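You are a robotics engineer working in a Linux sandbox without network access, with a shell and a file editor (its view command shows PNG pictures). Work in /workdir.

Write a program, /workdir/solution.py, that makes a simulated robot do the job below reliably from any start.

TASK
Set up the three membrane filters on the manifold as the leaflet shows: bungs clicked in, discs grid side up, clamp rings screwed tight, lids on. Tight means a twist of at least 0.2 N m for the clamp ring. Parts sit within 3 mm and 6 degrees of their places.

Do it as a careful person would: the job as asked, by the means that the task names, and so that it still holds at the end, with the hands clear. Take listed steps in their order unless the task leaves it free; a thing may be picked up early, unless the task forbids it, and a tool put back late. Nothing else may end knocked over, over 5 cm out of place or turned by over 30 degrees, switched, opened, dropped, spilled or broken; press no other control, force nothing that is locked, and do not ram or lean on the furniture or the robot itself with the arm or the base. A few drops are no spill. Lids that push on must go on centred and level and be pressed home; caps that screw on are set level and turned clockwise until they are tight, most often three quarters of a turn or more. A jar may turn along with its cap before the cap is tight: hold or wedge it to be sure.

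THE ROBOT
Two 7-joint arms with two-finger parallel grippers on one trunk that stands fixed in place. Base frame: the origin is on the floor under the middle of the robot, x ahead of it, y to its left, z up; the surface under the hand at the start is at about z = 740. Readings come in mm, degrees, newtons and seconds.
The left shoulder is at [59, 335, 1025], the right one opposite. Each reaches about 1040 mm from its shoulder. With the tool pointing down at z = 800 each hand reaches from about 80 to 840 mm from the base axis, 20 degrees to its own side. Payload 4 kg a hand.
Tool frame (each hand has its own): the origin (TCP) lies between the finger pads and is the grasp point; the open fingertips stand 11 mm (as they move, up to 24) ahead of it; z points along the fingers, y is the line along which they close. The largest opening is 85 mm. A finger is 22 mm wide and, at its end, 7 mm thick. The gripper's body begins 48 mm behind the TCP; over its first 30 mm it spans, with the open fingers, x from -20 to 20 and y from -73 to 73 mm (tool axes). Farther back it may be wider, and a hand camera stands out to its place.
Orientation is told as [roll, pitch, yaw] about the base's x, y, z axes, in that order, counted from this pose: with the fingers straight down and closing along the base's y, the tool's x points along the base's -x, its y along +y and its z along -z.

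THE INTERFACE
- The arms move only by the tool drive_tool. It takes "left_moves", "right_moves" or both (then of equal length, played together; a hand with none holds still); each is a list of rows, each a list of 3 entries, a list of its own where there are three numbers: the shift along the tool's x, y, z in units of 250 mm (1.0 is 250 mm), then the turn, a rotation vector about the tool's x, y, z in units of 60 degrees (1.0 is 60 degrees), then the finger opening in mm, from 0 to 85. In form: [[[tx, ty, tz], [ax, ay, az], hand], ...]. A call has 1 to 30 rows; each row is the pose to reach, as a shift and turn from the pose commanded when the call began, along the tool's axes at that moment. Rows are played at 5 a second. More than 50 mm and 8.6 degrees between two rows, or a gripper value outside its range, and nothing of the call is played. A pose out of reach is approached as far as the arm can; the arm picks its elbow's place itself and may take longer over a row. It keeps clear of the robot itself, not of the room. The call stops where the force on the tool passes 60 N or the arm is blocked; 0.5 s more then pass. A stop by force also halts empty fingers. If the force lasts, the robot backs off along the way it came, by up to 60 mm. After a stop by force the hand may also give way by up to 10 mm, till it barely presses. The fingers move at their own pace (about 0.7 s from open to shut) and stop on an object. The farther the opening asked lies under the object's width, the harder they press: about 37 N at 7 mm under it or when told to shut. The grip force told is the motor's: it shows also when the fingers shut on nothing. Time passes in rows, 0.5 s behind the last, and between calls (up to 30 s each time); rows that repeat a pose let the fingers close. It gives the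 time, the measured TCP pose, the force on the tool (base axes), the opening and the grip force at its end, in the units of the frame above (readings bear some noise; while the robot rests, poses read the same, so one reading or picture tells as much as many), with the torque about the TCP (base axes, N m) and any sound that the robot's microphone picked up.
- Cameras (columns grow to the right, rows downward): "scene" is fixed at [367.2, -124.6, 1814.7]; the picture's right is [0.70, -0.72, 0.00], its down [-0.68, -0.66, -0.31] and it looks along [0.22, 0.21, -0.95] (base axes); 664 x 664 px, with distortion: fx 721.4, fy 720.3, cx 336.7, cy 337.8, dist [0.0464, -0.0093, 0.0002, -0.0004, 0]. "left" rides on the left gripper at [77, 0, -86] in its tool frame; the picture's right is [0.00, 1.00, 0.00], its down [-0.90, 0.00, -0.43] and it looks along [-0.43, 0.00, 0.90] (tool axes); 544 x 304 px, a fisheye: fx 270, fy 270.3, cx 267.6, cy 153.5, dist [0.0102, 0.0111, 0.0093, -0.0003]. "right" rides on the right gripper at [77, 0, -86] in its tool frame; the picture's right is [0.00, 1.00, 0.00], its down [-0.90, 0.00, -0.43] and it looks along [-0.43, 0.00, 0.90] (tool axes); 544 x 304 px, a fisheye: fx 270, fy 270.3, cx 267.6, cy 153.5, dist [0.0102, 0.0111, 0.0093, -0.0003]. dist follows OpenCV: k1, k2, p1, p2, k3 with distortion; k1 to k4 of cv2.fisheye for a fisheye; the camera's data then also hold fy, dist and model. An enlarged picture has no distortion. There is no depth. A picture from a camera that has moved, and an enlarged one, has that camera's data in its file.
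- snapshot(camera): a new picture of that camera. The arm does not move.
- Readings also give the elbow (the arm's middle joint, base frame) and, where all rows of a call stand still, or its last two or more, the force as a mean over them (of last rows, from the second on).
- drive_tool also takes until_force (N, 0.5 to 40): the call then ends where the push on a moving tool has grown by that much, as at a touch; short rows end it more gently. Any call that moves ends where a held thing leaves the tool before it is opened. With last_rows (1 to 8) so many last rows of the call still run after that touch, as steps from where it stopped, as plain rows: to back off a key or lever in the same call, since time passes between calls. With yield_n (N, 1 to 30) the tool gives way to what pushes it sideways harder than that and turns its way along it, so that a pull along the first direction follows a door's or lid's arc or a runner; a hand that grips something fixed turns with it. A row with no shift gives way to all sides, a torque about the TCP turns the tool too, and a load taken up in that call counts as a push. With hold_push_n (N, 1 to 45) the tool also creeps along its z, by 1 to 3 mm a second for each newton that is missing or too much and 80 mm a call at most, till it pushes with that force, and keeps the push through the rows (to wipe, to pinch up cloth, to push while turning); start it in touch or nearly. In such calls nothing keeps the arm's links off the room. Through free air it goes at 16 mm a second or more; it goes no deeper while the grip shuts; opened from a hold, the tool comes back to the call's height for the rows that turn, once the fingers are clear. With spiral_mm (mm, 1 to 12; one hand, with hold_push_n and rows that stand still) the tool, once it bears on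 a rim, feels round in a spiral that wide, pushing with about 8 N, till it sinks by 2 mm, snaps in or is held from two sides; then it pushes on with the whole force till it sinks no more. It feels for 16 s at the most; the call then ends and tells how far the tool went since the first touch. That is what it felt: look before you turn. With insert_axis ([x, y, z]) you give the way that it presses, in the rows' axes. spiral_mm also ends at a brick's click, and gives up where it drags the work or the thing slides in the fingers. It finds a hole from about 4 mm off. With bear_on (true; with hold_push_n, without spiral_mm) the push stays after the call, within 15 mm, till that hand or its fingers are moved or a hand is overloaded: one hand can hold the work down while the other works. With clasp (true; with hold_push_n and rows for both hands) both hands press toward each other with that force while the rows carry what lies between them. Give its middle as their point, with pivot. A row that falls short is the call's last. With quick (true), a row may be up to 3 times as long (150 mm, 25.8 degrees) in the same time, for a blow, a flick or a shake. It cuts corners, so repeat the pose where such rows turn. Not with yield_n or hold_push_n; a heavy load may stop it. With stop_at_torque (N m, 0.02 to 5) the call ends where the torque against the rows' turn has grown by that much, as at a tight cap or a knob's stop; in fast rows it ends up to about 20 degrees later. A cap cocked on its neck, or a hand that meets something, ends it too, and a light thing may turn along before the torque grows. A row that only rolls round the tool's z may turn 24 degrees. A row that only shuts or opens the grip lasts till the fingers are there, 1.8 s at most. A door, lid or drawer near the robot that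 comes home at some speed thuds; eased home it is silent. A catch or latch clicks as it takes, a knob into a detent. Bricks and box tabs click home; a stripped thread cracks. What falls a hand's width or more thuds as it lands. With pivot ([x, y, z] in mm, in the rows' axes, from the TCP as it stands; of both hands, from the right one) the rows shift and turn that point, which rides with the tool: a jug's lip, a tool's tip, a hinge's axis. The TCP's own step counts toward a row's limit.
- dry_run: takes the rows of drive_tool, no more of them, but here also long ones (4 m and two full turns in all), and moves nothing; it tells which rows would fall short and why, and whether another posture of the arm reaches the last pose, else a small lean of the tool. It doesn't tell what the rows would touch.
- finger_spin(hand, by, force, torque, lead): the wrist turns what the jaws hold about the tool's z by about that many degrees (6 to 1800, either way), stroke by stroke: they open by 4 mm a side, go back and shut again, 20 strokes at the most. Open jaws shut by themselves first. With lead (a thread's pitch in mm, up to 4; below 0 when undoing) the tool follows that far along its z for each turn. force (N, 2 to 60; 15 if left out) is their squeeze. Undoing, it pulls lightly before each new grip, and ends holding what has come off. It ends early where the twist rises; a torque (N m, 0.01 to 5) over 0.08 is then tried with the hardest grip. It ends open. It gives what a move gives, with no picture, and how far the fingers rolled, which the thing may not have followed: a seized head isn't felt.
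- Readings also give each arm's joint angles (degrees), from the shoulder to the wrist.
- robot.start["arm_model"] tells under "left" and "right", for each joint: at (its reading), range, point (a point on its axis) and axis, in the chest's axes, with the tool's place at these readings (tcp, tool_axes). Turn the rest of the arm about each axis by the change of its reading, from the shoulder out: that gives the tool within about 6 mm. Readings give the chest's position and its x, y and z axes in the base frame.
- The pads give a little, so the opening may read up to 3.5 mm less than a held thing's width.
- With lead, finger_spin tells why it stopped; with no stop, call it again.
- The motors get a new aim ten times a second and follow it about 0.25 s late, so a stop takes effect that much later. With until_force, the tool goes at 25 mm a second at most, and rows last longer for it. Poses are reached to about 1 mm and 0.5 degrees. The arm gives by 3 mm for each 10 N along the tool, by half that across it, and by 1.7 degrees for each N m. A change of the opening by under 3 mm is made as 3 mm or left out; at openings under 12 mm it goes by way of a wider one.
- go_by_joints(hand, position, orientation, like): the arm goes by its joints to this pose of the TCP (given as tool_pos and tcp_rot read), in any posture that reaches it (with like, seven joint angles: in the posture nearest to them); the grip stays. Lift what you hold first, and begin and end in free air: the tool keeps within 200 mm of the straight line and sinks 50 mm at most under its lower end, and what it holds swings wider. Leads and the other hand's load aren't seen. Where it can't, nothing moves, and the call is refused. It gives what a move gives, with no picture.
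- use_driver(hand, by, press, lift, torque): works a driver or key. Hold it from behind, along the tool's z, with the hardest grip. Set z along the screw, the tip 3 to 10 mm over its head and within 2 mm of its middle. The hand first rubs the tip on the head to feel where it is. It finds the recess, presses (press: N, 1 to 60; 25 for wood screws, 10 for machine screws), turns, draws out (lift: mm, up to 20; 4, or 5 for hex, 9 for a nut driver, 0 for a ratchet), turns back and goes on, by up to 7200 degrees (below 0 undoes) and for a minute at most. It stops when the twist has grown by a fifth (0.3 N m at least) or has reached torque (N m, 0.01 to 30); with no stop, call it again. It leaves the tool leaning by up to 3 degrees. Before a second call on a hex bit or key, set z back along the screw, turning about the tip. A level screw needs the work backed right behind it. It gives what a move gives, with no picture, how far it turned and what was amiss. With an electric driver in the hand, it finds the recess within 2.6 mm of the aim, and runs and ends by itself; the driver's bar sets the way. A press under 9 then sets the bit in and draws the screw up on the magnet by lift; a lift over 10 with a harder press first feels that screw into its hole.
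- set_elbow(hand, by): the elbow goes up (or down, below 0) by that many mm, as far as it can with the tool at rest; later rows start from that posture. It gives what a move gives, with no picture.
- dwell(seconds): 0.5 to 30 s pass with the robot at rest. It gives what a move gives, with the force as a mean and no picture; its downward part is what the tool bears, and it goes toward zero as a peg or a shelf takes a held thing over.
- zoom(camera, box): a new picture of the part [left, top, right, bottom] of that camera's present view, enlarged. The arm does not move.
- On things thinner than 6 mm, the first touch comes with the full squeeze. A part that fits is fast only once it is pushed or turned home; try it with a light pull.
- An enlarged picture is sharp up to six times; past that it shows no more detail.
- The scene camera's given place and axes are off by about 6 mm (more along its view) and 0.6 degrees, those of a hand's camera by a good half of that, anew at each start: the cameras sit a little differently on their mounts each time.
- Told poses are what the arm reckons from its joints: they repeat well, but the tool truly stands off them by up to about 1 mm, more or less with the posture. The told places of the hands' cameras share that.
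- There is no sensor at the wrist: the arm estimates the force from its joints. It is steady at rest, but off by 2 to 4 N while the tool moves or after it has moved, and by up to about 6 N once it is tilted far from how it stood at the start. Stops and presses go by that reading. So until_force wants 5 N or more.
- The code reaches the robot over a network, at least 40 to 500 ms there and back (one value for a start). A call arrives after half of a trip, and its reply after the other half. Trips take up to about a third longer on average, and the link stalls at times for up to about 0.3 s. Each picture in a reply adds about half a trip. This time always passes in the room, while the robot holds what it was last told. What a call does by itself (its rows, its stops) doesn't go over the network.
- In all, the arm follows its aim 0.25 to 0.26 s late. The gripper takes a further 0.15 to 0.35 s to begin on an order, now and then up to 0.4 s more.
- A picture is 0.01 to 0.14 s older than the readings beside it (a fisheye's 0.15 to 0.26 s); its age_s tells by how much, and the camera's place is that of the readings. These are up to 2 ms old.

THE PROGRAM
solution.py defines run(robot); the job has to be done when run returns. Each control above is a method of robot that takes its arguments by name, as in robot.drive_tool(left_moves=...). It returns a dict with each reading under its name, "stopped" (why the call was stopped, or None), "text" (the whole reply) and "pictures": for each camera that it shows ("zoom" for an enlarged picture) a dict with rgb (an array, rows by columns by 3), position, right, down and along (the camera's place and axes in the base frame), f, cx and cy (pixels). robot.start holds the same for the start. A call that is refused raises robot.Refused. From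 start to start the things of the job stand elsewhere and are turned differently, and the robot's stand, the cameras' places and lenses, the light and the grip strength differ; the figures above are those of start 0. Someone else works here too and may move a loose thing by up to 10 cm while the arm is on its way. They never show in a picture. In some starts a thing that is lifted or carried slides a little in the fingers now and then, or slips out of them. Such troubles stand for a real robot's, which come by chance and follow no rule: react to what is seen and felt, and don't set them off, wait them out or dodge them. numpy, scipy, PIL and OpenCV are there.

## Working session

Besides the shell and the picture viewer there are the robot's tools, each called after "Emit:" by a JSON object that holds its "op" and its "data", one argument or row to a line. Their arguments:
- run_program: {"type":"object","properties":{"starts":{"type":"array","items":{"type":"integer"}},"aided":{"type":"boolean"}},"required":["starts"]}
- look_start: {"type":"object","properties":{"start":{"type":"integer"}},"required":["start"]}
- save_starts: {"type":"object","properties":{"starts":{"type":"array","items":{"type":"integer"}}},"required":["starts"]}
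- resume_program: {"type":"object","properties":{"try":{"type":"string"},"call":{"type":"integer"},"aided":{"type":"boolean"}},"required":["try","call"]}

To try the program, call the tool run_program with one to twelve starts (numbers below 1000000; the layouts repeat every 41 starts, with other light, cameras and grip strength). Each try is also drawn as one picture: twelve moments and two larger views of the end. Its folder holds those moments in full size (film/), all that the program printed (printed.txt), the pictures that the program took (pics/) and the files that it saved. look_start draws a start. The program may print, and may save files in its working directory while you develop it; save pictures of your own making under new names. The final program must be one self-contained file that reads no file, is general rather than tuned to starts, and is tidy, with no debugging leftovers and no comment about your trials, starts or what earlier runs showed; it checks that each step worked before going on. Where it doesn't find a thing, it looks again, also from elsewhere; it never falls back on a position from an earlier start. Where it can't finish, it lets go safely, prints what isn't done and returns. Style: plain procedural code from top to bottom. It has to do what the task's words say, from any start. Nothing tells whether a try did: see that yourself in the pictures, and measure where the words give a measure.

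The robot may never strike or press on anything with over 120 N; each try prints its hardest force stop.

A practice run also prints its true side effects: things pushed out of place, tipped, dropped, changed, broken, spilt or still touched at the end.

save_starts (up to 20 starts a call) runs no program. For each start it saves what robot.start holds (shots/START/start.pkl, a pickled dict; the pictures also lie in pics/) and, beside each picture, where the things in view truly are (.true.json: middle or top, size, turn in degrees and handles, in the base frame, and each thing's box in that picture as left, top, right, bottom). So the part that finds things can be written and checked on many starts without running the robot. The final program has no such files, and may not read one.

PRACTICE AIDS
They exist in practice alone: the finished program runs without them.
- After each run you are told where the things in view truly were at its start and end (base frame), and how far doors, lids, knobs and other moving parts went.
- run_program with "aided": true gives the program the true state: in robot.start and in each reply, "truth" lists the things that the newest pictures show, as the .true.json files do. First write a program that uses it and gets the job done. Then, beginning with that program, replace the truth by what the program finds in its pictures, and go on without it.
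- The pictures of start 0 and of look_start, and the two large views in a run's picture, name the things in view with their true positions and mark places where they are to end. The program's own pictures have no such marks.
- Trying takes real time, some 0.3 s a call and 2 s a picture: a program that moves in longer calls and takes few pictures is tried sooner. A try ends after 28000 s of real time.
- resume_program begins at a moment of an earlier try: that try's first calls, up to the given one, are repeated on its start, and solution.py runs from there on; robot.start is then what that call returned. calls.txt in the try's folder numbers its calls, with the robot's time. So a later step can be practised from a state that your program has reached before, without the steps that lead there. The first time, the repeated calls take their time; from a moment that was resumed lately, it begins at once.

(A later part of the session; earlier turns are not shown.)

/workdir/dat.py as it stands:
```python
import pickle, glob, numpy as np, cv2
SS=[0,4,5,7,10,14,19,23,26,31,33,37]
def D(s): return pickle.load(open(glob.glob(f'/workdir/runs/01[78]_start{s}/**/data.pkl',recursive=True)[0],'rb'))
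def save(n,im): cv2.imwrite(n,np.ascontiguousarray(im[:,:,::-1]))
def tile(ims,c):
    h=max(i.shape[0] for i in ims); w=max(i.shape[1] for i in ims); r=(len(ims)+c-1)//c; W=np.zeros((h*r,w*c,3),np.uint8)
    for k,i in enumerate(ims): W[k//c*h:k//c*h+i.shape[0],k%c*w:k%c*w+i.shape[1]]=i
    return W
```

```bash
cd /workdir && cat src/c_vision.py src/d_survey.py
```

```text
# ---------------------------------------------------------------- cameras and edge models

def camera(view):
    """The camera's place and axes, corrected for the error of its mount."""
    told = Rotation.from_matrix(np.array([view["right"], view["down"], view["along"]]).T).as_matrix()
    error = mount[view["hand"]]
    return view["position"] + told @ error[:3], told @ turn(error[3:], 1)


def project(view, points):
    eye, axes = camera(view)
    c = (points - eye) @ axes
    if view.get("model") == "fisheye":
        off = np.hypot(c[..., 0], c[..., 1]) + 1e-9
        theta = np.arctan2(off, c[..., 2])
        scale = theta * np.polyval([*view["dist"][::-1], 1], theta**2) / off
    else:
        scale = 1 / np.maximum(c[..., 2], 1)
    return c[..., :2] * scale[..., None] * [view["f"], view.get("fy", view["f"])] + [view["cx"], view["cy"]]


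def finger_blocks(opening):
    """Boxes in the tool's frame that hide things from the hand's camera."""
    gap, tip = opening / 2, fingertip(opening)
    blocks = [((-11.5, gap + 1, tip - 40), (11.5, gap + 11, tip + 0.5)), ((-20, gap, -70), (20, gap + 32, tip - 36))]
    return blocks + [((a[0], -b[1], a[2]), (b[0], -a[1], b[2])) for a, b in blocks]


def look(robot, hand, part=None, margin=0.0):
    """A picture from the hand's camera: all of it, or enlarged round a part."""
    place, spin = pose(hand)
    extras = {"hand": hand, "tool": (place, spin), "blocks": finger_blocks(now[hand + "_opening"])}
    if part:
        view = {**lens[hand], **extras, "position": place + spin @ lens[hand]["position"]}
        view.update({name: spin @ lens[hand][name] for name in ("right", "down", "along")})
        pixels = project(view, skin(part))
        half = np.ptp(pixels, axis=0).max() / 2 + margin * view["f"] / np.linalg.norm(middle(part) - view["position"])
        size = np.array(view["rgb"].shape[1::-1])
        half = min(half, size[1] / 2)
        centre = np.clip((pixels.min(0) + pixels.max(0)) / 2, half, size - half)
        box = [int(edge) for edge in (*(centre - half), *(centre + half))]
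        return {**robot.zoom(camera=hand, box=box)["pictures"]["zoom"], **extras}
    return {**robot.snapshot(camera=hand)["pictures"][hand], **extras}


def in_sight(view, points, margin=0.0):
    pixels, border = project(view, points), 4 + 2.5 * margin
    seen = ((pixels > border) & (pixels < np.array(view["rgb"].shape[1::-1]) - 1 - border)).all(1)
    place, spin = view["tool"]
    start = (points - place) @ spin
    way = (camera(view)[0] - place) @ spin - start + 1e-6
    for low, high in view["blocks"]:
        a, b = (np.subtract(low, margin) - start) / way, (np.add(high, margin) - start) / way
        seen &= np.maximum(np.minimum(a, b).max(1), 0) > np.minimum(np.maximum(a, b).min(1), 1)
    return seen


def outline(part, eye, spacing):
    """Points and tangents of those edges of the part that it doesn't hide from the eye itself."""
    kind, axis = part["kind"], part["axis"]
    side = unit(np.cross(axis, eye - part["base"] + 1e-3))
    axes = np.array([np.cross(side, axis), side, axis])
    eye = axes @ (eye - part["base"])
    points, tangents = [], []
    for radius, z in RIMS[kind]:
        a = np.linspace(0, 2 * np.pi, int(2 * np.pi * radius / spacing) + 1, endpoint=False)
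        points.append(np.c_[radius * np.cos(a), radius * np.sin(a), 0 * a + z])
        tangents.append(np.c_[-np.sin(a), np.cos(a), 0 * a])
    for _, radius, low, high in TUBES[kind]:
        if eye[0] > 2 * radius:
            a, pitch = np.arccos(radius / eye[0]), spacing * np.linalg.norm(eye) / eye[0]
            for z in np.arange(low + pitch / 2, high - 1, pitch):
                points.append([(radius * np.cos(a), s * radius * np.sin(a), z) for s in (-1, 1)])
                tangents.append([UP, UP])
    points, tangents = np.vstack(points), np.vstack(tangents)
    way = eye - points + 1e-6
    nearest = -(points[:, :2] * way[:, :2]).sum(1) / (way[:, :2]**2).sum(1)
    seen = np.ones(len(points), bool)
    for inner, outer, low, high in TUBES[kind]:
        ends = np.clip(np.sort((np.array([low + 0.1, high - 0.1]) - points[:, 2:]) / way[:, 2:], 1), 0, 1)
        along = np.c_[ends, np.clip(nearest, ends[:, 0], ends[:, 1])]
        off = np.linalg.norm(points[:, None, :2] + along[..., None] * way[:, None, :2], axis=2)
        seen &= (ends[:, 0] == ends[:, 1]) | (off.min(1) > outer - 0.15) | (off.max(1) < inner + 0.15)
    return part["base"] + points[seen] @ axes, tangents[seen] @ axes


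def trace(view, part, spacing, unhidden=True):
    """The outline's points, their pixels and their normals in the picture."""
    points, tangents = outline(part, camera(view)[0], spacing)
    if unhidden:
        seen = in_sight(view, points)
        points, tangents = points[seen], tangents[seen]
    pixels = project(view, points)
    return points, pixels, unit(project(view, points + 0.1 * tangents) - pixels)[:, ::-1] * [1, -1]


def sample(image, pixels):
    pixels = pixels.astype(np.float32)
    return cv2.remap(image, pixels[..., 0], pixels[..., 1], cv2.INTER_LINEAR)


def edge_field(view, blur):
    """The direction of each pixel's edge as a doubled angle, near unit length on clear edges."""
    if ("field", blur) not in view:
        image = cv2.GaussianBlur(np.log(view["rgb"].astype(np.float32) + 20), (0, 0), blur)
        gx, gy = cv2.Sobel(image, -1, 1, 0), cv2.Sobel(image, -1, 0, 1)
        xx, yy, xy = (gx * gx).sum(2), (gy * gy).sum(2), (gx * gy).sum(2)
        total = xx + yy + 3 * np.median(xx + yy) + (0.25 / blur)**2
        view["field", blur] = np.dstack([(xx - yy) / total, 2 * xy / total])
    return view["field", blur]


def match(view, part, shifts, blur, spacing, unhidden=True):
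    """How well the outline lies on the picture's edges (1 at best) for each small shift of the part."""
    points, pixels, normals = trace(view, part, spacing, unhidden)
    if len(points) < 12:
        return np.zeros(len(shifts))
    slides = project(view, points.mean(0) + shifts) - project(view, points.mean(0))
    field = sample(edge_field(view, blur), pixels + slides[:, None])
    doubled = np.c_[normals[:, 0]**2 - normals[:, 1]**2, 2 * normals[:, 0] * normals[:, 1]]
    return field.reshape(len(shifts), -1) @ doubled.ravel() / len(points)


def edge_offsets(view, pixels, normals, reach):
    """Pixels from each point to the likeliest edge along its normal, and how clear that edge is."""
    if "smooth" not in view:
        view["smooth"] = cv2.GaussianBlur(view["rgb"].astype(np.float32), (0, 0), 0.9)
    steps = np.arange(-reach - 2, reach + 2.1, 0.5)
    line = pixels[:, None] + steps[:, None] * normals[:, None]
    beside = (normals[:, ::-1] * [1, -1])[:, None]
    colour = sum(sample(view["smooth"], line + k * beside) for k in (-1.5, 0, 1.5)) / 3
    slope = np.linalg.norm(colour[:, 4:] - colour[:, :-4], axis=2) / (np.sqrt(colour[:, 2:-2].mean(2)) + 2)
    steps, inner = steps[3:-3], slope[:, 1:-1]
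    merit = ((inner >= slope[:, :-2]) & (inner > slope[:, 2:])) * np.sqrt(inner) * np.exp(-(steps / reach)**2)
    best, rows = merit.argmax(1), np.arange(len(pixels))
    a, b, c = (slope[rows, best + k] for k in range(3))
    offsets = steps[best] + np.clip(0.25 * (a - c) / (a - 2 * b + c - 1e-6), -0.5, 0.5)
    return offsets, (merit.max(1) > 0) * b**2 / (b**2 + 0.5)


def fit(view, part, tilt):
    """Pulls the outline onto the edges, tilting by about tilt at most; gives the part and the share that fits."""
    kind, axis = part["kind"], part["axis"]
    across = frame(axis).T[:2]
    prior = np.diag([1 / 25] * 3 + [np.radians(tilt)**-2] * 2)
    top, total, share = part["base"] + axis * HEIGHT[kind], np.zeros(5), 0.0
    for reach in (5, 4, 3, 3, 2.5, 2.5):
        points, pixels, normals = trace(view, make_part(kind, top - axis * HEIGHT[kind], axis), 1.2)
        if len(points) < 30:
            return part, 0.0
        misses, clear = edge_offsets(view, pixels, normals, reach)
        moves = [*np.eye(3), *(np.cross(a, points - top) for a in across)]
        rows = np.stack([((project(view, points + m / 1e3) - pixels) * normals).sum(1) * 1e3 for m in moves], 1)
        step = np.zeros(5)
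        for width in reach / np.array([1.5, 2, 3, 3]):
            weighted = rows.T * clear / (1 + ((misses - rows @ step) / width)**2)**2 / 8
            step = np.linalg.solve(weighted @ rows + prior, weighted @ misses - prior @ total)
        total, top = total + step, top + step[:3]
        axis = Rotation.from_rotvec(step[3:] @ across).apply(axis)
        share = float(np.mean(clear * (np.abs(misses - rows @ step) < 1.2)))
    return make_part(kind, top - axis * HEIGHT[kind], axis), share


def locate(view, part, span, tilt, hinges=()):
    """Finds the part within span of where it should be, tilted by up to tilt about any of the hinges."""
    kind, centre = part["kind"], middle(part)
    axes = [part["axis"]] + [turn(hinge, a) @ part["axis"] for hinge in hinges
                             for a in np.arange(-tilt, tilt + 1, 6) if a]
    guesses = [make_part(kind, centre - axis * HEIGHT[kind] / 2, axis) for axis in axes]
    across = frame(unit(centre - camera(view)[0])).T
    for reach, step, deep, blur in ((span, 1.0, 4, 3.0), (1.6, 0.32, 1.5, 1.3)):
        line = np.arange(-reach, reach + 0.01, step)
        shifts, depths = grid(line, line) @ across, np.arange(-(reach // deep), reach // deep + 1) * deep
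        tried = []
        for guess in guesses:
            for depth in depths:
                placed = moved(guess, depth * across[2], np.eye(3))
                scores = match(view, placed, shifts, blur, 2.5)
                tried.append((scores.max(), moved(placed, shifts[scores.argmax()], np.eye(3))))
        guesses = [guess for _, guess in sorted(tried, key=lambda entry: -entry[0])[:4]]
    found, share = max((fit(view, guess, tilt) for guess in guesses), key=lambda entry: entry[1])
    return {**found, "share": share} if share > 0.33 else None


def has_its_colour(views, part):
    """Whether the part's patch in the pictures has its kind's colour, or is as light or dark as it should be."""
    tones = []
    for view in views:
        pixels = trace(view, part, 4, False)[1]
        inside, around = np.zeros((2, *view["rgb"].shape[:2]), np.uint8)
        for mask, scale, value in ((inside, 0.92, 1), (around, 1.6, 1), (around, 1.2, 0)):
            corners = np.round(pixels.mean(0) + (pixels - pixels.mean(0)) * scale).astype(np.int32)
            cv2.fillConvexPoly(mask, cv2.convexHull(corners), value)
        own, ground = view["rgb"][inside > 0] + 1.0, view["rgb"][around > 0] + 1.0
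        if min(len(own), len(ground)) > 20:
            tint = np.clip(3 * np.median(ground / ground.sum(1, keepdims=True), 0), 0.88, 1.12)
            r, g, b = (own / tint / (own / tint).sum(1, keepdims=True)).T
            tones.append([np.mean((r - g > 0.15) & (g - b < 0.1)), np.mean(b - r > 0.15),
                          np.mean((r - b > 0.1) & (g - b > 0.06)), np.median(own) / np.median(ground)])
    if not tones:
        return False
    red, blue, amber, light = np.median(tones, 0)
    plain = max(red, blue, amber) < 0.3
    return {"bung": red > 0.45, "ring": blue > 0.3, "funnel": amber > 0.25, "lid": plain and light < 0.8,
            "holder": plain and light > 0.95, "disc": plain and light > 0.95}[part["kind"]]


def shows_grid(view, disc):
    """Whether the face of the disc that is turned to the camera has lines on it."""
    line = np.arange(-11, 11, 0.2)
    face = middle(disc) + (grid(line, line) + 3 * UP * np.sign(disc["axis"][2])) @ frame(disc["axis"]).T
    light = sample(view["rgb"].astype(np.float32).mean(2), project(view, face).reshape(len(line), -1, 2))
    return np.mean(light < 0.85 * cv2.dilate(cv2.blur(light, (3, 3)), np.ones((9, 9)))) > 0.1


# ---------------------------------------------------------------- survey of the table

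XS, YS = np.arange(190.0, 930, 3), np.arange(-350.0, 640, 3)


def good_sight(view, points, margin=5):
    return in_sight(view, points, margin) & (unit(camera(view)[0] - points)[:, 2] > 0.66)


def score_map(views, model):
    """How well the model matches with its middle over each point of the table."""
    total, count = np.zeros((2, len(XS), len(YS)))
    shifts = grid(XS, YS) - middle(model) * [1, 1, 0]
    for view in views:
        seen = good_sight(view, middle(model) + shifts).reshape(total.shape)
        scores = np.zeros(total.shape, np.float32)
        for i in range(0, len(XS), 24):
            for j in range(0, len(YS), 24):
                tile = np.s_[i:i + 24, j:j + 24]
                here = shifts.reshape(*total.shape, 3)[tile][seen[tile]]
                if len(here):
                    placed = moved(model, here.mean(0), np.eye(3))
                    scores[tile][seen[tile]] = match(view, placed, here - here.mean(0), 1.0, 5, False)
        total += 0.7 * seen * cv2.dilate(scores, np.ones((3, 3))) + 0.3 * scores
        count += seen
    return total / (count + 0.3)


def resting(kind, rise, heading=0.0, floor=TABLE):
    """A part at rest with its axis this far above level."""
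    axis = turn(UP, heading) @ turn(LEFT, -rise) @ AHEAD
    return make_part(kind, UP * (floor - skin(make_part(kind, np.zeros(3), axis))[:, 2].min()), axis)


def candidates(views, model):
    """Parts like the model, each with its score as a share of what such a part usually scores."""
    usual = {"bung": 0.76, "holder": 0.56, "disc": 0.78, "funnel": 0.55, "ring": 0.8, "lid": 0.72}[model["kind"]]
    scores = score_map(views, model) / usual
    tops = np.argwhere((scores == cv2.dilate(scores, np.ones((9, 9)))) & (scores > 0.6))
    found = []
    for i, j in sorted(tops, key=lambda at: -scores[tuple(at)])[:40]:
        part = moved(model, np.array([XS[i], YS[j], 0]) - middle(model) * [1, 1, 0], np.eye(3))
        if has_its_colour([view for view in views if good_sight(view, middle(part)[None])[0]], part):
            found.append({**part, "score": scores[i, j]})
    return found


def missing(kind, parts):
    return sum(kind not in stack["has"] for stack in world["stacks"]) - sum(p["kind"] == kind for p in parts)


def choose_parts(found):
    """The best candidates that don't overlap, as many of each kind as are still needed."""
    parts = []
    for part in sorted(found, key=lambda p: -p["score"] - 0.3 * (p["kind"] in ("bung", "funnel", "ring"))):
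        taken = [(middle(p), 0.8 * (RADIUS[p["kind"]] + RADIUS[part["kind"]])) for p in parts]
        taken += [(stack["place"], 28) for stack in world["stacks"]]
        if missing(part["kind"], parts) > 0 and all(apart(middle(part), at) > room for at, room in taken):
            parts.append(part)
    return parts


def find_parts(views):
    """Looks for the parts as they usually stand, and then in the ways that doubtful ones may have fallen."""
    kinds = [kind for kind in ORDER[1:] if missing(kind, [])]
    models = [resting(kind, 90, floor=TABLE + {"holder": 2, "disc": 14}.get(kind, 0)) for kind in kinds]
    models += [resting("holder", -90)] * ("holder" in kinds)
    found = [part for model in models for part in candidates(views, model)]
    for kind in kinds:
        if missing(kind, [p for p in choose_parts(found) if p["score"] > 0.8]):
            models = [resting(kind, 90)] * (kind == "disc")
            models += [resting(kind, rise, heading) for rise in FALLEN[kind]
                       for heading in (range(0, 360, 20) if rise > -90 else (0,))]
            found += [part for model in models for part in candidates(views, model)]
    world["parts"] = choose_parts(found)


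def find_manifold(views):
    """Three sockets in a row; gives the manifold's middle and axes, or None."""
    scores = score_map(views, make_part("socket", SEAT["socket"] * UP)).astype(np.float32)
    best = (0.3, None)
    for yaw in np.arange(-45, 45, 1.0):
        dx, dy, _ = turn(UP, yaw) @ LEFT * SOCKET_PITCH / 3
        trio = np.array([cv2.warpAffine(scores, np.float32([[1, 0, s * dy], [0, 1, s * dx]]), scores.shape[::-1])
                         for s in (-1, 0, 1)])
        merit = (trio.min(0) + trio.mean(0)) / 2
        i, j = np.unravel_index(merit.argmax(), merit.shape)
        if merit[i, j] > best[0]:
            best = (merit[i, j], (np.array([XS[i], YS[j], 0]), turn(UP, yaw)))
    return best[1]


def step_map(views, spots, across):
    """How much lighter it gets across each of a grid of points on the table."""
    steps = []
    for view in views:
        light = cv2.GaussianBlur(np.log(view["rgb"].astype(np.float32).mean(2) + 20), (0, 0), 0.8)
        step = sample(light, project(view, spots + 2.5 * across)) - sample(light, project(view, spots - 2.5 * across))
        seen = good_sight(view, spots.reshape(-1, 3), 2).reshape(step.shape)
        steps.append((np.tanh(step / 0.25) * seen, seen))
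    total, count = np.sum(steps, 0)
    return total / np.maximum(count, 1)


def find_room(views, centre, axes):
    """Boxes round the manifold, the wall on the left, the leaflet and whatever stands to the right of the parts."""
    places = np.array([middle(part) for part in world["parts"]] + [centre])
    front, leftmost, rightmost = places[:, 0].min(), places[:, 1].max(), places[:, 1].min()
    boxes = [(centre + (TABLE + 25) * UP, axes, (16, 170, 25))]
    boxes += [(centre + s * 135 * axes[:, 1] + (TABLE + 22) * UP, axes, (46, 9, 22)) for s in (-1, 1)]

    xs, ys = np.arange(front, front + 420, 6), np.arange(leftmost + 15, leftmost + 300, 1.5)
    steps = np.abs(step_map(views, grid(xs, ys, [TABLE]).reshape(len(xs), -1, 3), LEFT).mean(0))
    wall = ys[steps.argmax()] if steps.max() > 0.15 else leftmost + 30
    boxes.append((np.array([500, wall + 200, 1000]), np.eye(3), (2000, 200, 2000)))

    xs, ys, best = np.arange(40, 240, 2), np.arange(-360, 360, 6), (-1, None, None)
    for yaw in np.arange(-9, 9.1, 1.5):
        spots = (grid(xs, ys, [TABLE]) @ turn(UP, yaw).T + centre).reshape(len(xs), -1, 3)
        steps = cv2.blur(step_map(views, spots, AHEAD), (70, 1), borderType=cv2.BORDER_CONSTANT)
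        at = np.unravel_index(steps.argmax(), steps.shape)
        best = max(best, (steps[at], spots[at], turn(UP, yaw) @ turn(LEFT, 28)), key=lambda entry: entry[0])
    _, foot, slope = best
    boxes.append((foot + slope @ [100, 0, 150], slope, (100, 215, 200)))
    boxes.append((np.array([foot[0] + 400, 0, 1000]), np.eye(3), (200, 2000, 2000)))
    edge = min(rightmost - 45, foot[1] - 260)
    boxes.append((np.array([front + 450, edge - 400, TABLE]), np.eye(3), (500, 400, 80)))
    boxes.append((np.array([foot[0], edge - 430, TABLE]) + slope @ [90, 0, 150], slope, (100, 400, 200)))
    world["boxes"] = boxes


def photograph_table(robot, attempt):
    """Pictures of the whole table from the left hand, taken from other places at each attempt."""
    dx, dy, dz = ((0, 0, 0), (-35, -90, 15), (25, -45, 50))[attempt % 3]
    views, ys = [], [320, 110, -100]
    park(robot, "right")
    set_fingers(robot, "left", 85)
    for x, lean in ((400, 0), (450, 22), (600, 32)):
        for y in ys:
            q, slack = inverse("left", np.array([[x + dx, y + dy, TABLE + 300 + dz]]), attitude(180, lean))
            if slack[0] > 0 and travel(robot, "left", q[0]):
                views.append(look(robot, "left"))
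        ys.reverse()
    return views


def survey(robot):
    """Finds the loose parts anew."""
    world["surveys"] += 1
    find_parts(photograph_table(robot, world["surveys"]))


def calibrate(robot, hand):
    """Finds the error of the hand camera's mount from near and far views of one part."""
    handy = np.array(REST[hand]) * [1.3, 0.25, 1]
    marks = [part for part in world["parts"] if part["axis"][2] > 0.99 and part["kind"] in ("ring", "bung", "lid")]
    marks.sort(key=lambda part: apart(part["base"], handy) + 150 * (part["kind"] != "ring"))
    park(robot, other(hand))
    set_fingers(robot, hand, 85)
    for mark in marks[:4]:
        sightings = []
        for yaw, lean, aside, distance in ((180, 25, 0, 390), (180, 28, 0, 165), (115, 5, 45, 170), (115, 10, -110, 350),
                                           (180, 0, 0, 160), (245, 5, -45, 170), (245, 10, 110, 350)):
            changes = grid((0, -20, 20), (0, 12, 24), (0, 40))
            spins = attitude(yaw + changes[:, 0], lean + changes[:, 1])
            sight = lens[hand]["position"] + aside * lens[hand]["right"] - 0.1 * distance * lens[hand]["down"]
            sight = sight + (distance + changes[:, 2:]) * lens[hand]["along"]
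            q, cost = rate(hand, [middle(mark) - (spins @ sight[:, :, None])[..., 0]], spins, 85)
            cost += np.abs(changes).sum(1) / 20
            if cost.min() < 9 and travel(robot, hand, q[cost.argmin()]):
                glide(robot, hand)
                view = look(robot, hand, mark, 18)
                seen = locate(view, mark, 16, 1)
                if not seen:
                    break
                eye, axes = camera(view)
                sightings.append((view, (seen["base"] + HEIGHT[seen["kind"]] * seen["axis"] - eye) @ axes))
        if len(sightings) >= 5 and solve_mount(hand, mark, sightings):
            return True
    return False


def solve_mount(hand, mark, sightings):
    """Fits the mount's error to where the top of the mark was seen; gives whether all sightings agree."""
    def misses(unknown):
        mount[hand], found = unknown[:6], []
        for view, seen in sightings:
            eye, axes = camera(view)
            miss = (np.array([*unknown[6:], TABLE + HEIGHT[mark["kind"]]]) - eye) @ axes - seen
            trust = (150 / np.linalg.norm(seen))**2 * 0.6
            found.append((miss - (1 - trust) * (miss @ unit(seen)) * unit(seen)) / 0.3)
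        return np.r_[np.ravel(found), unknown[:6] / [2.5, 2.5, 5, 0.3, 0.3, 0.3]]

    result = least_squares(misses, np.r_[np.zeros(6), mark["base"][:2]], loss="soft_l1")
    agree = np.abs(misses(result.x)[:-6]).max() < 6
    mount[hand] = result.x[:6] * agree
    return agree


def survey_room(robot):
    """Finds the manifold, the loose parts and the surroundings."""
    for attempt in range(3):
        views = photograph_table(robot, attempt)
        manifold = find_manifold(views)
        if manifold:
            centre, axes = manifold
            world["stacks"] = [{"place": centre + s * SOCKET_PITCH * axes[:, 1], "has": ["socket"], "tight": False}
                               for s in (1, 0, -1)]
            find_parts(views)
            find_room(views, centre, axes)
            return True
    return False


def get_bearings(robot):
    """Surveys roughly, calibrates both cameras and surveys again."""
    for hand in HANDS:
        glide(robot, hand, (pose(hand)[0] + np.array(REST[hand])) / 2)
    uncalibrated = HANDS[::-1]
    for _ in range(3):
        if survey_room(robot):
            uncalibrated = [hand for hand in uncalibrated if not calibrate(robot, hand)]
        if not uncalibrated:
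            return survey_room(robot)
    return False
```

```bash
cd /workdir && cat src/e_grasp.py
```

```text
# ---------------------------------------------------------------- taking parts

LEANS = (0, 12, -14, 24, -28, 35, -42, 45)
ROLLS = np.arange(0, 360, 15.0)

# The part already in place on which each kind is lined up.
GUIDE = {"bung": "socket", "holder": "bung", "disc": "holder", "funnel": "disc", "ring": "funnel", "lid": "funnel"}


def seated(kind, stack):
    return make_part(kind, stack["place"] + SEAT[kind] * UP)


def top_of(part):
    return skin(part)[:, 2].max()


def flipped(part):
    return make_part(part["kind"], part["base"] + HEIGHT[part["kind"]] * part["axis"], -part["axis"])


def forget(part):
    world["parts"] = [p for p in world["parts"] if p is not part]


def holds(hand):
    return now[hand + "_finger_force"] > 4 and now[hand + "_opening"] > asked[hand] + 0.5


def best_of(narrow, wide):
    """The fit of a wider search only where it is clearly better."""
    return wide if wide and (not narrow or wide["share"] > narrow["share"] + 0.06) else narrow


def study(robot, hand, part):
    """An enlarged picture of the part, taken at rest."""
    glide(robot, hand)
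    return look(robot, hand, part, 18)


def find_loose(robot, hand, part, span):
    """Measures a loose part; one that may have fallen is also tried tilted and the other way up."""
    view = study(robot, hand, part)
    seen = locate(view, part, span, 1)
    if not seen or part["kind"] in world["dropped"] or abs(part["axis"][2]) < 0.999:
        seen = best_of(seen, locate(view, part, span, 18, frame(part["axis"]).T[:2]))
        if part["kind"] != "disc":
            seen = best_of(seen, locate(view, flipped(part), span, 3))
    if seen and part["kind"] == "disc" and shows_grid(view, seen) != (seen["axis"][2] > 0):
        seen = flipped(seen)
    return seen if seen and has_its_colour([view], seen) else None


def grasps(part, end, lean, rolls=ROLLS):
    """Tool places and axes, rolled about the part's axis, that take it by its top (end 0) or underside (end 1)."""
    width, _, level = GRIP[part["kind"]][end]
    sign, corner = 1 - 2 * end, np.clip(-lean / 2.5, -7, 7)
    level += sign * (11 - abs(corner)) * abs(np.sin(np.radians(lean)))
    spins = frame(sign * part["axis"]) @ attitude(rolls, lean)
    return part["base"] + level * part["axis"] - spins @ [corner, 0, fingertip(width)], spins


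def nearest_grasp(hand, part, end, lean):
    places, spins = grasps(part, end, lean, np.arange(0, 360, 1.0))
    nearest = (spins * pose(hand)[1]).sum((1, 2)).argmax()
    return places[nearest], spins[nearest]


def tips_level(places, spins, opening):
    """Height of the lowest corner of the fingertips."""
    return (places[..., 2] + spins[..., 2, 2] * fingertip(opening)
            - 11 * np.abs(spins[..., 2, 0]) - (opening / 2 + 7) * np.abs(spins[..., 2, 1]))


def deliveries(hand, load, stack):
    """Postures, with their costs, that hold the load upright above and beside its place, both in view."""
    kind, guide = load["kind"], GUIDE[load["kind"]]
    spins = turn(UP, ROLLS) @ frame(load["axis"]).T
    seats = seated(kind, stack)["base"] - spins @ load["base"]
    above = seats + (SEAT[guide] + HEIGHT[guide] + 28 - SEAT[kind]) * UP
    sight = spins[0] @ (load["base"] - lens[hand]["position"])
    aside = max(RADIUS[kind] + RADIUS[guide] - 28 * np.hypot(*sight[:2]) / max(-sight[2], 1), 0)
    beside = above - aside * unit(spins[:, :, 0] * [1, 1, 0])
    return rate(hand, [beside, above, seats], spins, GRIP[kind][0][0] + 10, load, stack["place"])


def delivery_cost(hand, kind, lean, stack):
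    part = seated(kind, stack)
    places, spins = grasps(part, 0, lean)
    return deliveries(hand, relative(part, places[0], spins[0]), stack)[1].min() + abs(lean) / 8


def plan_grasp(part, stack):
    """The hand, the end, the lean and the posture above the part with which it is best taken, or None."""
    best = (60, None)
    for end, lean, hand in ((end, lean, hand) for end in (0, 1) for lean in LEANS for hand in HANDS):
        extra = 25 * end + abs(lean) / 20 + (hand == "right")
        if extra + abs(lean) / 8 < best[0]:
            places, spins = grasps(part, end, lean)
            width = GRIP[part["kind"]][end][0]
            tips = tips_level(places, spins, width)
            rise = np.outer(max(top_of(part) + 45, TABLE + 90) - tips, UP)
            q, cost = rate(hand, [places + rise, places + rise / 2, places], spins, width + 14, skip=middle(part))
            cost += extra + 60 * np.abs(spins[:, 2, 1]) + np.where((tips > TABLE + 0.3) & (spins[:, 2, 2] < 0), 0, np.inf)
            if cost.min() < best[0]:
                cost += abs(lean) / 8 if end else delivery_cost(hand, part["kind"], lean, stack)
                best = min(best, (cost.min(), (hand, end, lean, q[cost.argmin()])), key=lambda entry: entry[0])
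    return best[1]


def reach_for(robot, part, stack):
    """Brings the open fingers just above the part, measured from there; gives the hand, end and lean, or None."""
    for _ in range(4):
        plan = plan_grasp(part, stack)
        if not plan:
            return None
        hand, end, lean, q = plan
        width = GRIP[part["kind"]][end][0]
        if not park(robot, other(hand)):
            return None
        set_fingers(robot, hand, width + 14)
        if not travel(robot, hand, q):
            return None
        for span, allowed in ((14, 9), (6, 3.5)):
            seen = find_loose(robot, hand, part, span)
            if not seen:
                forget(part)
                return None
            changed = np.linalg.norm(middle(seen) - middle(part)) > allowed or angle(seen["axis"], part["axis"]) > 10
            part.update(seen)
            if changed:
                break
            place, spin = nearest_grasp(hand, part, end, lean)
            settle(robot, hand, place + (top_of(part) + 6 - tips_level(place, spin, width)) * UP, spin)
        else:
            return hand, end, lean
    return None


def close_on(robot, hand, part, end):
    """Closes the fingers; gives whether they hold something as wide as the part."""
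    width, opening, _ = GRIP[part["kind"]][end]
    set_fingers(robot, hand, opening)
    if holds(hand) and abs(now[hand + "_opening"] - width) < 3.5:
        held[hand] = relative(part, *pose(hand))
        return True
    set_fingers(robot, hand, width + 14)
    return False


def let_go(robot, hand):
    held.pop(hand, None)
    set_fingers(robot, hand, min(round(now[hand + "_opening"]) + 10, 85))


def pick_up(robot, part, stack):
    """Lifts the part; gives the hand that has it and the end by which it does, or None."""
    reached = reach_for(robot, part, stack)
    if not reached:
        return None
    hand, end, lean = reached
    place, spin = nearest_grasp(hand, part, end, lean)
    blocked = feel_along(robot, hand, place, -UP, (5, 2, 0), 8) > 2.5
    if blocked:
        tips = [pose(hand)[0] + spin @ [0, s * (asked[hand] / 2 + 4), fingertip(asked[hand])] for s in (-1, 1)]
        world["boxes"] += [(tip, np.eye(3), (3, 3, 1)) for tip in tips]
    taken = not blocked and close_on(robot, hand, part, end)
    forget(part)
    glide(robot, hand, pose(hand)[0] + 30 * UP, step=10)
    glide(robot, hand, pose(hand)[0] + 45 * UP, step=25)
    return (hand, end) if taken else None


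def plan_handover(giver, stack):
    """Postures for both hands, the taker's lean and the part as it will then be held out, or None."""
    taker, load, best = other(giver), held[giver], (60, None)
    onward = {lean: delivery_cost(taker, load["kind"], lean, stack) for lean in LEANS}
    for x, heading, rise in grid((430, 520), (-25, 0, 25), (0, 30)):
        axis = turn(UP, heading) @ (turn(AHEAD, rise) @ LEFT * [1, 1 if taker == "left" else -1, 1])
        part = make_part(load["kind"], (x, -50, TABLE + 260), axis)
        offers = frame(axis) @ turn(UP, ROLLS) @ frame(load["axis"]).T
        places = part["base"] - offers @ load["base"]
        q_give, giving = rate(giver, [places, places - 60 * axis], offers, asked[giver] + 14, load)
        for lean in sorted(onward, key=onward.get)[:2]:
            places, spins = grasps(part, 0, lean)
            opening = GRIP[load["kind"]][0][0] + 14
            q_take, taking = rate(taker, [places + 60 * axis, places], spins, opening)
            cost = giving[:, None] + taking + onward[lean] + 50 * np.abs(offers[:, :, 1] @ spins[:, :, 1].T)
            i, j = np.unravel_index(cost.argmin(), cost.shape)
            if cost[i, j] < best[0]:
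                q_near = inverse(taker, places[[j]], spins[[j]], q_take[j])[0]
                if arm_gap(taker, q_near, opening, q_give[i], asked[giver] + 4)[0] > 2:
                    best = (cost[i, j], (q_give[i], q_take[j], lean))
    return best[1]


def hand_over(robot, giver, stack):
    """Passes a part that was taken by its underside to the other hand, which takes it by its top."""
    taker, plan = other(giver), plan_handover(giver, stack)
    if not plan:
        return False
    q_give, q_take, lean = plan
    set_fingers(robot, taker, GRIP[held[giver]["kind"]][0][0] + 14)
    if not (travel(robot, giver, q_give) and travel(robot, taker, q_take)):
        return False
    part = moved(held[giver], *pose(giver))
    for distance in (35, 22):
        view = study(robot, taker, part)
        part = best_of(locate(view, part, 8, 4), locate(view, part, 14, 24, [pose(giver)[1][:, 1]]))
        if not part or not holds(giver):
            return False
        place, spin = nearest_grasp(taker, part, 0, lean)
        settle(robot, taker, place + (distance + 0.3 * HEIGHT[part["kind"]]) * part["axis"], spin)
    if feel_along(robot, taker, place, -part["axis"], (8, 3, 0), 7) > 2 or not close_on(robot, taker, part, 0):
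        glide(robot, taker, pose(taker)[0] + 70 * part["axis"], step=20)
        return False
    let_go(robot, giver)
    glide(robot, giver, pose(giver)[0] - 80 * part["axis"], step=20)
    return park(robot, giver)


def put_back(robot, hand, spot):
    """Stands whatever the hand still carries on the table at this spot, and lets go."""
    if holds(hand) and park(robot, other(hand)):
        load = held[hand]
        spins = turn(UP, ROLLS) @ frame(load["axis"] * -np.sign(load["axis"][2])).T
        lowest = (skin(load) @ spins[0].T)[:, 2].min()
        places = np.array([*spot[:2], TABLE - lowest]) - spins @ middle(load) * [1, 1, 0]
        q, cost = rate(hand, [places + 90 * UP, places], spins, asked[hand] + 14, load)
        if np.isfinite(cost.min()) and travel(robot, hand, q[cost.argmin()]):
            feel_along(robot, hand, places[cost.argmin()], -UP, (40, 10, -8), 6)
    let_go(robot, hand)
    glide(robot, hand, pose(hand)[0] + 70 * UP, step=20)
```

```bash
cd /workdir && cat src/f_build.py devlog.py ov.sh lg.sh lib.py
```

```text
# ---------------------------------------------------------------- building the stacks

def measure_load(robot, hand):
    """Measures how the part sits in the fingers; gives by how many degrees it is off upright, or None."""
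    load = moved(held[hand], *pose(hand))
    view = study(robot, hand, load)
    seen = best_of(locate(view, load, 5, 4), locate(view, load, 14, 30, [pose(hand)[1][:, 1]]))
    if not seen or not holds(hand):
        return None
    held[hand] = relative(seen, *pose(hand))
    return angle(seen["axis"], UP)


def measure_stack(robot, hand, kind, stack):
    guide = seated(kind, stack)
    seen = locate(look(robot, hand, guide, 18), guide, 7, 0.5)
    if seen:
        stack["place"] = seen["base"] + HEIGHT[kind] * (seen["axis"] - UP) - SEAT[kind] * UP
    return bool(seen)


def deliver(robot, hand, stack):
    """Lines the held part up with its place, feels it in and lets go; gives whether it got that far."""
    kind = held[hand]["kind"]
    guide = GUIDE[kind]
    entry = SEAT[guide] + HEIGHT[guide] - SEAT[kind]
    slack = {"bung": 3.5, "holder": 5, "disc": 3.8, "funnel": 1.2, "ring": 47, "lid": 2.5}[kind]
    stages = [entry + 12, entry + 7, entry + 4, entry + 2, entry - 2] + [54, 52, 50, 46, 35, 20] * (kind == "ring")
    for attempt in range(6):
        q, cost = deliveries(hand, held[hand], stack)
        cost += np.abs(q - joints(hand)).max(1) / 200 + attempt * np.cos(np.radians(ROLLS - 100 * attempt))
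        if not np.isfinite(cost.min()) or not travel(robot, hand, q[cost.argmin()]) and not holds(hand):
            return False
        tilt = measure_load(robot, hand)
        if not holds(hand):
            return False
        if tilt is None or tilt > 6 or not measure_stack(robot, hand, guide, stack):
            continue
        spin = pose(hand)[1]
        spin = towards(spin @ held[hand]["axis"], UP) @ spin
        seat = seated(kind, stack)["base"] - spin @ held[hand]["base"]
        if not settle(robot, hand, seat + (entry + 20) * UP, spin):
            continue
        seat = seated(kind, stack)["base"] - pose(hand)[1] @ held[hand]["base"]
        if feel_along(robot, hand, seat, -UP, stages + [-4], 6) < slack:
            let_go(robot, hand)
            clear = max(top_of(seated(k, stack)) for k in (kind, guide)) + 25
            glide(robot, hand, pose(hand)[0] + (clear - tips_level(*pose(hand), asked[hand])) * UP, step=15)
            return True
        glide(robot, hand, seat + (entry + 28) * UP, step=10)
    return False


def sits_right(robot, hand, kind, stack):
    """Looks whether the part is in its place; one that sits askew there counts as loose again."""
    wanted = seated(kind, stack)
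    set_fingers(robot, hand, 70)
    view = study(robot, hand, wanted)
    for span, tilt, hinges in ((4, 2, ()), (14, 18, (AHEAD, LEFT))):
        seen = locate(view, wanted, span, tilt, hinges)
        if seen and apart(middle(seen), middle(wanted)) < 2.2 and angle(seen["axis"], UP) < 3:
            if abs(middle(seen)[2] - middle(wanted)[2]) < 2.5 and (kind != "disc" or shows_grid(view, seen)):
                return True
    world["parts"] += [seen] if seen else []
    return False


def click_in(robot, hand, stack):
    """Presses the bung with the shut fingertips, harder and harder, until it snaps in."""
    leans, rolls, _ = grid((0, 12, 24, 35), ROLLS).T
    spins = attitude(rolls, leans)
    tips = seated("bung", stack)["base"] + HEIGHT["bung"] * UP - 9 * (leans > 0)[:, None] * unit(spins[:, :, 0] * [1, 1, 0])
    places = tips - spins[:, :, 2] * fingertip(0) + 11 * (leans > 0)[:, None] * spins[:, :, 0]
    q, cost = rate(hand, [places + 30 * UP, places], spins, 0, skip=stack["place"])
    best = (cost + leans / 6 + np.abs(q - joints(hand)).max(1) / 60).argmin()
    snaps = world["snaps"]
    set_fingers(robot, hand, 0)
    if not np.isfinite(cost[best]) or not travel(robot, hand, q[best]):
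        return False
    settle(robot, hand, places[best] + 12 * UP, spins[best])
    idle = now[hand + "_wrist_force"][2]
    if abs(feel_along(robot, hand, places[best], -UP, (5, -5), 6)) < 4:
        for _ in range(12):
            push = now[hand + "_wrist_force"][2] - idle
            if world["snaps"] > snaps or push > 52:
                break
            if glide(robot, hand, pose(hand)[0] - np.clip((54 - push) / 4, 1.5, 7) * UP, step=3):
                break
    glide(robot, hand, places[best] + 40 * UP, step=10)
    glide(robot, hand, places[best] + 35 * UP, spins[best])
    return world["snaps"] > snaps


def fetch(robot, kind, stack):
    """One attempt to bring a part of this kind to the stack; gives the hand that set it down there, or None."""
    parts = [part for part in world["parts"] if part["kind"] == kind]
    if not parts:
        return None
    part = min(parts, key=lambda p: apart(middle(p), stack["place"]) + 300 * p.get("tries", 0))
    part["tries"] = part.get("tries", 0) + 1
    hand, end = pick_up(robot, part, stack) or (None, 0)
    if hand and end:
        hand = other(hand) if holds(hand) and hand_over(robot, hand, stack) else None
    if hand and holds(hand) and deliver(robot, hand, stack):
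        return hand
    for hand in list(held):
        world["dropped"].add(kind)
        put_back(robot, hand, middle(part))
    return None


def add_part(robot, kind, stack):
    """Puts a part of this kind in its place, looking over the table again after each mishap."""
    for _ in range(7):
        snaps = world["snaps"]
        hand = fetch(robot, kind, stack)
        if hand and sits_right(robot, hand, kind, stack):
            stack["has"].append(kind)
            if kind != "bung" or world["snaps"] > snaps or any(click_in(robot, hand, stack) for _ in range(3)):
                return True
            stack["has"].pop()
            return False
        if not any(part["kind"] == kind and apart(middle(part), stack["place"]) < 25 for part in world["parts"]):
            survey(robot)
    return False


def plan_screwing(stack):
    """The hand that turns, its poses along a stroke, and postures from which both hands come in, or None."""
    centre, best = stack["place"], (np.inf, None)
    sides = attitude(np.arange(105, 256, 15.0), 82)
    sites = centre + (SEAT["holder"] + 30) * UP - 13 * unit(sides[:, :, 2] * [1, 1, 0])
    for turner in HANDS:
        q_out, steadying = rate(other(turner), [sites - 70 * sides[:, :, 2], sites], sides, 56, skip=centre)
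        q_in = inverse(other(turner), sites, sides, q_out)[0]
        for lean in (0, 10, 18, 26, 34):
            spins = attitude(np.arange(400, -41, -8.0), lean)
            pad = np.array([np.clip(-lean / 2.5, -7, 7), 0, fingertip(58)])
            level = SEAT["funnel"] + HEIGHT["funnel"] - 41.5 - pad[2] / np.cos(np.radians(lean))
            places = centre + level * UP - spins @ pad
            q_above, turning = rate(turner, [places + 85 * UP, places], spins, 66, skip=centre)
            q = inverse(turner, places, spins, q_above)[0]
            smooth = np.r_[np.abs(np.diff(q, axis=0)).max(1) < 25, False]
            for side in np.flatnonzero(steadying < 25):
                cost = turning + crowding(arm_gap(turner, q, 66, q_in[side], 44) + 3) / 2 + np.where(smooth, 0, np.inf)
                for rows in (16, 13, 10, 8, 6, 4):
                    worst = np.lib.stride_tricks.sliding_window_view(cost, rows + 1).max(1)
                    first, total = worst.argmin(), worst.min() + steadying[side] + lean / 4 + 100 / rows
                    if total < best[0]:
                        stroke = list(zip(places, spins))[first:first + rows + 1]
                        best = (total, (turner, stroke, q_above[first], q_out[side], sites[side]))
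    return best[1]


def squeeze(robot, hand, opening, force):
    """Grips something that is fixed, at least this hard, and gives way until it doesn't push it sideways."""
    before = np.array(now[hand + "_wrist_force"])
    set_fingers(robot, hand, opening)
    for _ in range(2):
        if now[hand + "_finger_force"] < force:
            set_fingers(robot, hand, asked[hand] - 3)
    place, spin = pose(hand)
    sideways = (now[hand + "_wrist_force"] - before) @ spin[:, 1]
    if abs(sideways) > 4:
        glide(robot, hand, place + np.clip(sideways / 5, -2.5, 2.5) * spin[:, 1])
    return holds(hand)


def twist(turner, stack):
    """The clockwise twist on the ring in N m, as the mean of what both hands feel."""
    felt = [now[hand + "_ft_torque"][2] + np.cross(pose(hand)[0] - stack["place"], now[hand + "_wrist_force"])[2] / 1000
            for hand in (turner, other(turner))]
    return (felt[0] - felt[1]) / 2


def turn_ring(robot, turner, stroke, stack):
    """Turns the ring stroke by stroke; gives whether it resisted firmly twice running."""
    firm, opening = 0, 53
    for _ in range(2300 // (8 * (len(stroke) - 1))):
        rows = 4 if firm else len(stroke) - 1
        if not settle(robot, turner, stroke[0][0] + 0.055 * rows * UP, stroke[0][1]):
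            return False
        if not squeeze(robot, turner, opening, 19):
            return False
        opening, (here, facing) = asked[turner], pose(turner)
        pivot = here + stack["place"] - stroke[0][0]
        turns = [turn(UP, -8 * row) for row in range(1, rows + 1)]
        stopped = follow(robot, turner, [(pivot + spin @ (here - pivot) - 0.055 * row * UP, spin @ facing)
                                         for row, spin in enumerate(turns, 1)])
        loaded = twist(turner, stack)
        set_fingers(robot, turner, 66)
        firm = firm + 1 if loaded - twist(turner, stack) > 0.3 else 0
        if stopped or firm == 2:
            return not stopped
        follow(robot, turner, [(place + UP, spin) for place, spin in stroke[rows - 1::-1]])
    return False


def screw_ring(robot, stack):
    """One hand holds the filter holder still while the other screws the ring down; gives whether it is tight."""
    plan = plan_screwing(stack)
    if not plan:
        return False
    turner, stroke, q_above, q_out, site = plan
    steady, planned, firm = other(turner), stack["place"], False
    set_fingers(robot, turner, 66)
    if not (park(robot, steady) and travel(robot, turner, q_above)):
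        return False
    glide(robot, turner)
    measure_stack(robot, turner, "funnel", stack)
    shift = stack["place"] - planned
    stroke = [(place + shift, spin) for place, spin in stroke]
    set_fingers(robot, steady, 56)
    if travel(robot, steady, q_out):
        outside, way = pose(steady)[0], pose(steady)[1][:, 2]
        if feel_along(robot, steady, site + shift, way, (30, 8, 0), 8) < 3 and squeeze(robot, steady, 34, 24):
            settle(robot, turner, stroke[0][0] + 70 * UP, stroke[0][1])
            if feel_along(robot, turner, stroke[0][0], -UP, (25, 8, 1), 8) < 3.5:
                firm = turn_ring(robot, turner, stroke, stack)
            set_fingers(robot, turner, 66)
            glide(robot, turner, pose(turner)[0] + 85 * UP, step=15)
        set_fingers(robot, steady, 56)
        glide(robot, steady, outside, step=15)
        park(robot, steady)
    down = moved(seated("ring", stack), -8 * UP, np.eye(3))
    seen = locate(study(robot, turner, down), down, 10, 2)
    return bool(firm and seen and middle(seen)[2] < middle(down)[2] + 3 and angle(seen["axis"], UP) < 4)


def run(robot):
    read_robot(robot.start)
    try:
        if get_bearings(robot):
            for before, kind in zip(ORDER, ORDER[1:]):
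                for stack in world["stacks"]:
                    if stack["has"][-1] == before and add_part(robot, kind, stack) and kind == "ring":
                        stack["tight"] = any(screw_ring(robot, stack) for _ in range(2))
    except robot.Refused as refusal:
        print("Stopped by a refused move:", refusal)
    for hand in HANDS + HANDS:
        park(robot, hand)
    undone = [] if world["stacks"] else ["the manifold wasn't found"]
    for name, stack in zip(("left", "middle", "right"), world["stacks"]):
        undone += [f"{name} filter: no {kind}" for kind in ORDER if kind not in stack["has"]]
        undone += [f"{name} filter: ring not tight"] * (not stack["tight"])
    print("Not done: " + "; ".join(undone) if undone else "All three filters are set up.")


# ---- dev wrapper
import pickle, time, traceback
_L=open('log.txt','w'); _V=[]; _depth=[0]; _calls=[0]
def _f(x):
    if isinstance(x,dict) and 'kind' in x: return f"{x['kind']}@{_f(x['base'])}^{_f(np.round(np.degrees(np.arcsin(np.clip(x['axis'][:2],-1,1))),1))}{'v' if x['axis'][2]<0 else ''}"+(f" sh{x['share']:.2f}" if 'share' in x else '')+(f" sc{x['score']:.2f}" if 'score' in x else '')
    if isinstance(x,dict) and 'has' in x: return 'stack'+_f(x['place'])
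    if isinstance(x,dict): return '{}'
    if isinstance(x,np.ndarray): return '['+' '.join(f'{a:.1f}' for a in x.ravel())+']' if x.size<8 else 'M'
    if isinstance(x,(list,tuple)): return '('+','.join(_f(a) for a in x)+')' if len(x)<9 else f'list{len(x)}'
    if isinstance(x,(float,np.floating)): return f'{x:.2f}'
    if isinstance(x,(str,int,bool,np.bool_,np.integer)) or x is None: return str(x)
    return ''
def _log(*a): _L.write(f"{_calls[0]:4d} {now.get('t',0):6.1f} "+' '*_depth[0]+' '.join(str(x) for x in a)+'\n'); _L.flush()
def _wrap(name,pre=True,post=None):
    g=globals()[name]
    def w(*a,**k):
        if pre: _log('>',name,*[_f(x) for x in a])
        _depth[0]+=1
        try: r=g(*a,**k)
        finally: _depth[0]-=1
        _log('<',name,*([] if pre else [_f(x) for x in a]),'=',_f(r),*(post(a,r) if post else []))
        return r
    globals()[name]=w
def _keep(a,r):
    v=a[0]
    if 'jpg' not in v: v['jpg']=cv2.imencode('.jpg',v['rgb'],[1,93])[1]; v['id']=_calls[0]
    _V.append(({k:x for k,x in v.items() if isinstance(k,str) and k not in('rgb','smooth')},a[1:],r,mount[v['hand']].copy())); return ['#%d'%(len(_V)-1)]
def _parts(a,r): return ['\n      '+' | '.join(_f(p) for p in world['parts'])]
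for _n in 'add_part fetch pick_up reach_for deliver sits_right click_in screw_ring turn_ring hand_over put_back survey survey_room calibrate'.split():
    if _n in globals(): _wrap(_n)
for _n in 'plan_grasp plan_screwing plan_handover feel_along measure_load close_on squeeze twist travel settle shows_grid find_manifold'.split():
    if _n in globals(): _wrap(_n,False)
_wrap('locate',False,_keep); _wrap('find_parts',False,_parts); _wrap('solve_mount',False,lambda a,r:[np.round(mount[a[0]],2)])
_wrap('find_room',False,lambda a,r:[_f(b[0]) for b in world['boxes']])
class _Robot:
    def __init__(s,r): s.r=r; s.start=r.start; s.Refused=r.Refused
    def __getattr__(s,n):
        def call(**k):
            try: r=getattr(s.r,n)(**k)
            except s.Refused as e: _log('REFUSED',n,str(e)[:200]); raise
            _calls[0]+=1
            if n in('drive_tool','go_by_joints','dwell'):
                h=k.get('hand') or ('left' if 'left_moves' in k else 'right')
                ex=[l[:110] for l in r['text'].split('\n') if l.startswith('heard') or 'short' in l]
                _log('.',n[0],h[0],r[h+'_tool_pos'],r[h+'_tcp_rot'],'F',r[h+'_wrist_force'],'op',r[h+'_opening'],r[h+'_finger_force'],'q3',r[h+'_joint angles'][2],*ex,('STOP '+r['stopped'][:120]) if r['stopped'] else '')
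            elif r.get('truth') and n=='zoom': _log('T',[(t['name'].split()[-1],t['centre'],t['tilt']) for t in r['truth']][:6])
            return r
        return call
_run=run
def _save(): pickle.dump(dict(V=_V,S=_S,world=world,mount=mount,arms=arms,lens=lens),open('dev.pkl','wb'))
_S=[]
_fp=find_parts
def find_parts(views):
    _S.append(([{k:x for k,x in v.items() if isinstance(k,str)} for v in views],mount['left'].copy(),[dict(s,has=list(s['has'])) for s in world['stacks']])); _fp(views)
def run(robot):
    try: _run(_Robot(robot))
    except Exception: _log(traceback.format_exc()); print(traceback.format_exc()[-400:])
    _save(); print('t',now['t'],'calls',_calls[0])
#!/bin/sh
# overview of a try
f=$(find /workdir/runs/$1 -name log.txt | head -1)
grep -E 'add_part|< deliver|sits_right =|click_in =|screw_ring =|turn_ring =|hand_over =|put_back =|> survey|pick_up =|REFUSED|heard|Error' $f | awk '{ $2=""; print }' | sed -E 's/ +/ /g; s/stack\[[^]]*\]//; s/\. . .*(heard.*)/\1/; s/[<>] //; s/ = /=/' | cut -c1-60 | tr '\n' ';' | sed -E 's/;([0-9]+ add_part [a-z]+)/\n\1/g'; echo
#!/bin/sh
# lg.sh try from to [grep -v pattern]
f=$(find /workdir/runs/$1 -name log.txt | head -1)
awk -v a=$2 -v b=$3 '$1+0>=a && $1+0<=b && $1 ~ /^[0-9]+$/' $f | grep -vE "${4:-zzzz}" | sed -E 's/^ *([0-9]+) +[0-9.]+ +/\1 /; s/\{\} //; s/stopped in row/row/; s/: the force on the tool changed by as much as was asked/ touch/; s/ q3 [-0-9.]+//; s/, /,/g; s/  +/ /g; s/ sc[0-9.]+//g' | cut -c1-${W:-190}
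import glob
for f in sorted(glob.glob('/workdir/src/[a-z]_*.py')): exec(compile(open(f).read(),f,'exec'))
from dat import *
np.set_printoptions(suppress=True,linewidth=170,precision=2)
mount.update(left=np.zeros(6),right=np.zeros(6))
def mkview(pic,tool,op=85,hand='left'):
    v=dict(pic); v.update(hand=hand,tool=tool,blocks=finger_blocks(op)); return v
def draw(v,part,col=(0,255,0),im=None):
    im=v['rgb'].copy() if im is None else im
    if part:
        for q in trace(v,part,1.5)[1]: cv2.circle(im,tuple(int(round(a*8)) for a in q),7,col,-1,cv2.LINE_AA,3)
    return im
SURV=[(400,320,0),(400,110,0),(400,-100,0),(450,-100,22),(450,110,22),(450,320,22),(600,320,30),(600,110,30),(600,-100,30)]
def sviews(d,hand='left',z=0): return [mkview(p[z],(np.array([x,y,1040.]),attitude(180,l)),hand=hand) for p,(x,y,l) in zip(d['survey'],SURV)]
def dev(name): return pickle.load(open(glob.glob(f'/workdir/runs/{name}/**/dev.pkl',recursive=True)[0],'rb'))
def getv(d,i):
    v,a,r,m=d['V'][i]; v=dict(v); v['rgb']=cv2.imdecode(v['jpg'],1); mount[v['hand']]=m; return v,a,r
def show(name,ids,cols=4,size=400,out='m1.png',guess=False):
    d=dev(name); ims=[]
    for i in ids:
        v,a,r=getv(d,i); im=draw(v,r)
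        if guess or not r: im=draw(v,a[0],(255,0,255),im)
        im=cv2.resize(im,(size,size),interpolation=cv2.INTER_AREA); cv2.putText(im,f"#{i} {a[0]['kind']} {r['share'] if r else 0:.2f}",(3,14),0,0.5,(255,255,0),1); ims.append(im)
    save(out,tile(ims,cols))
```

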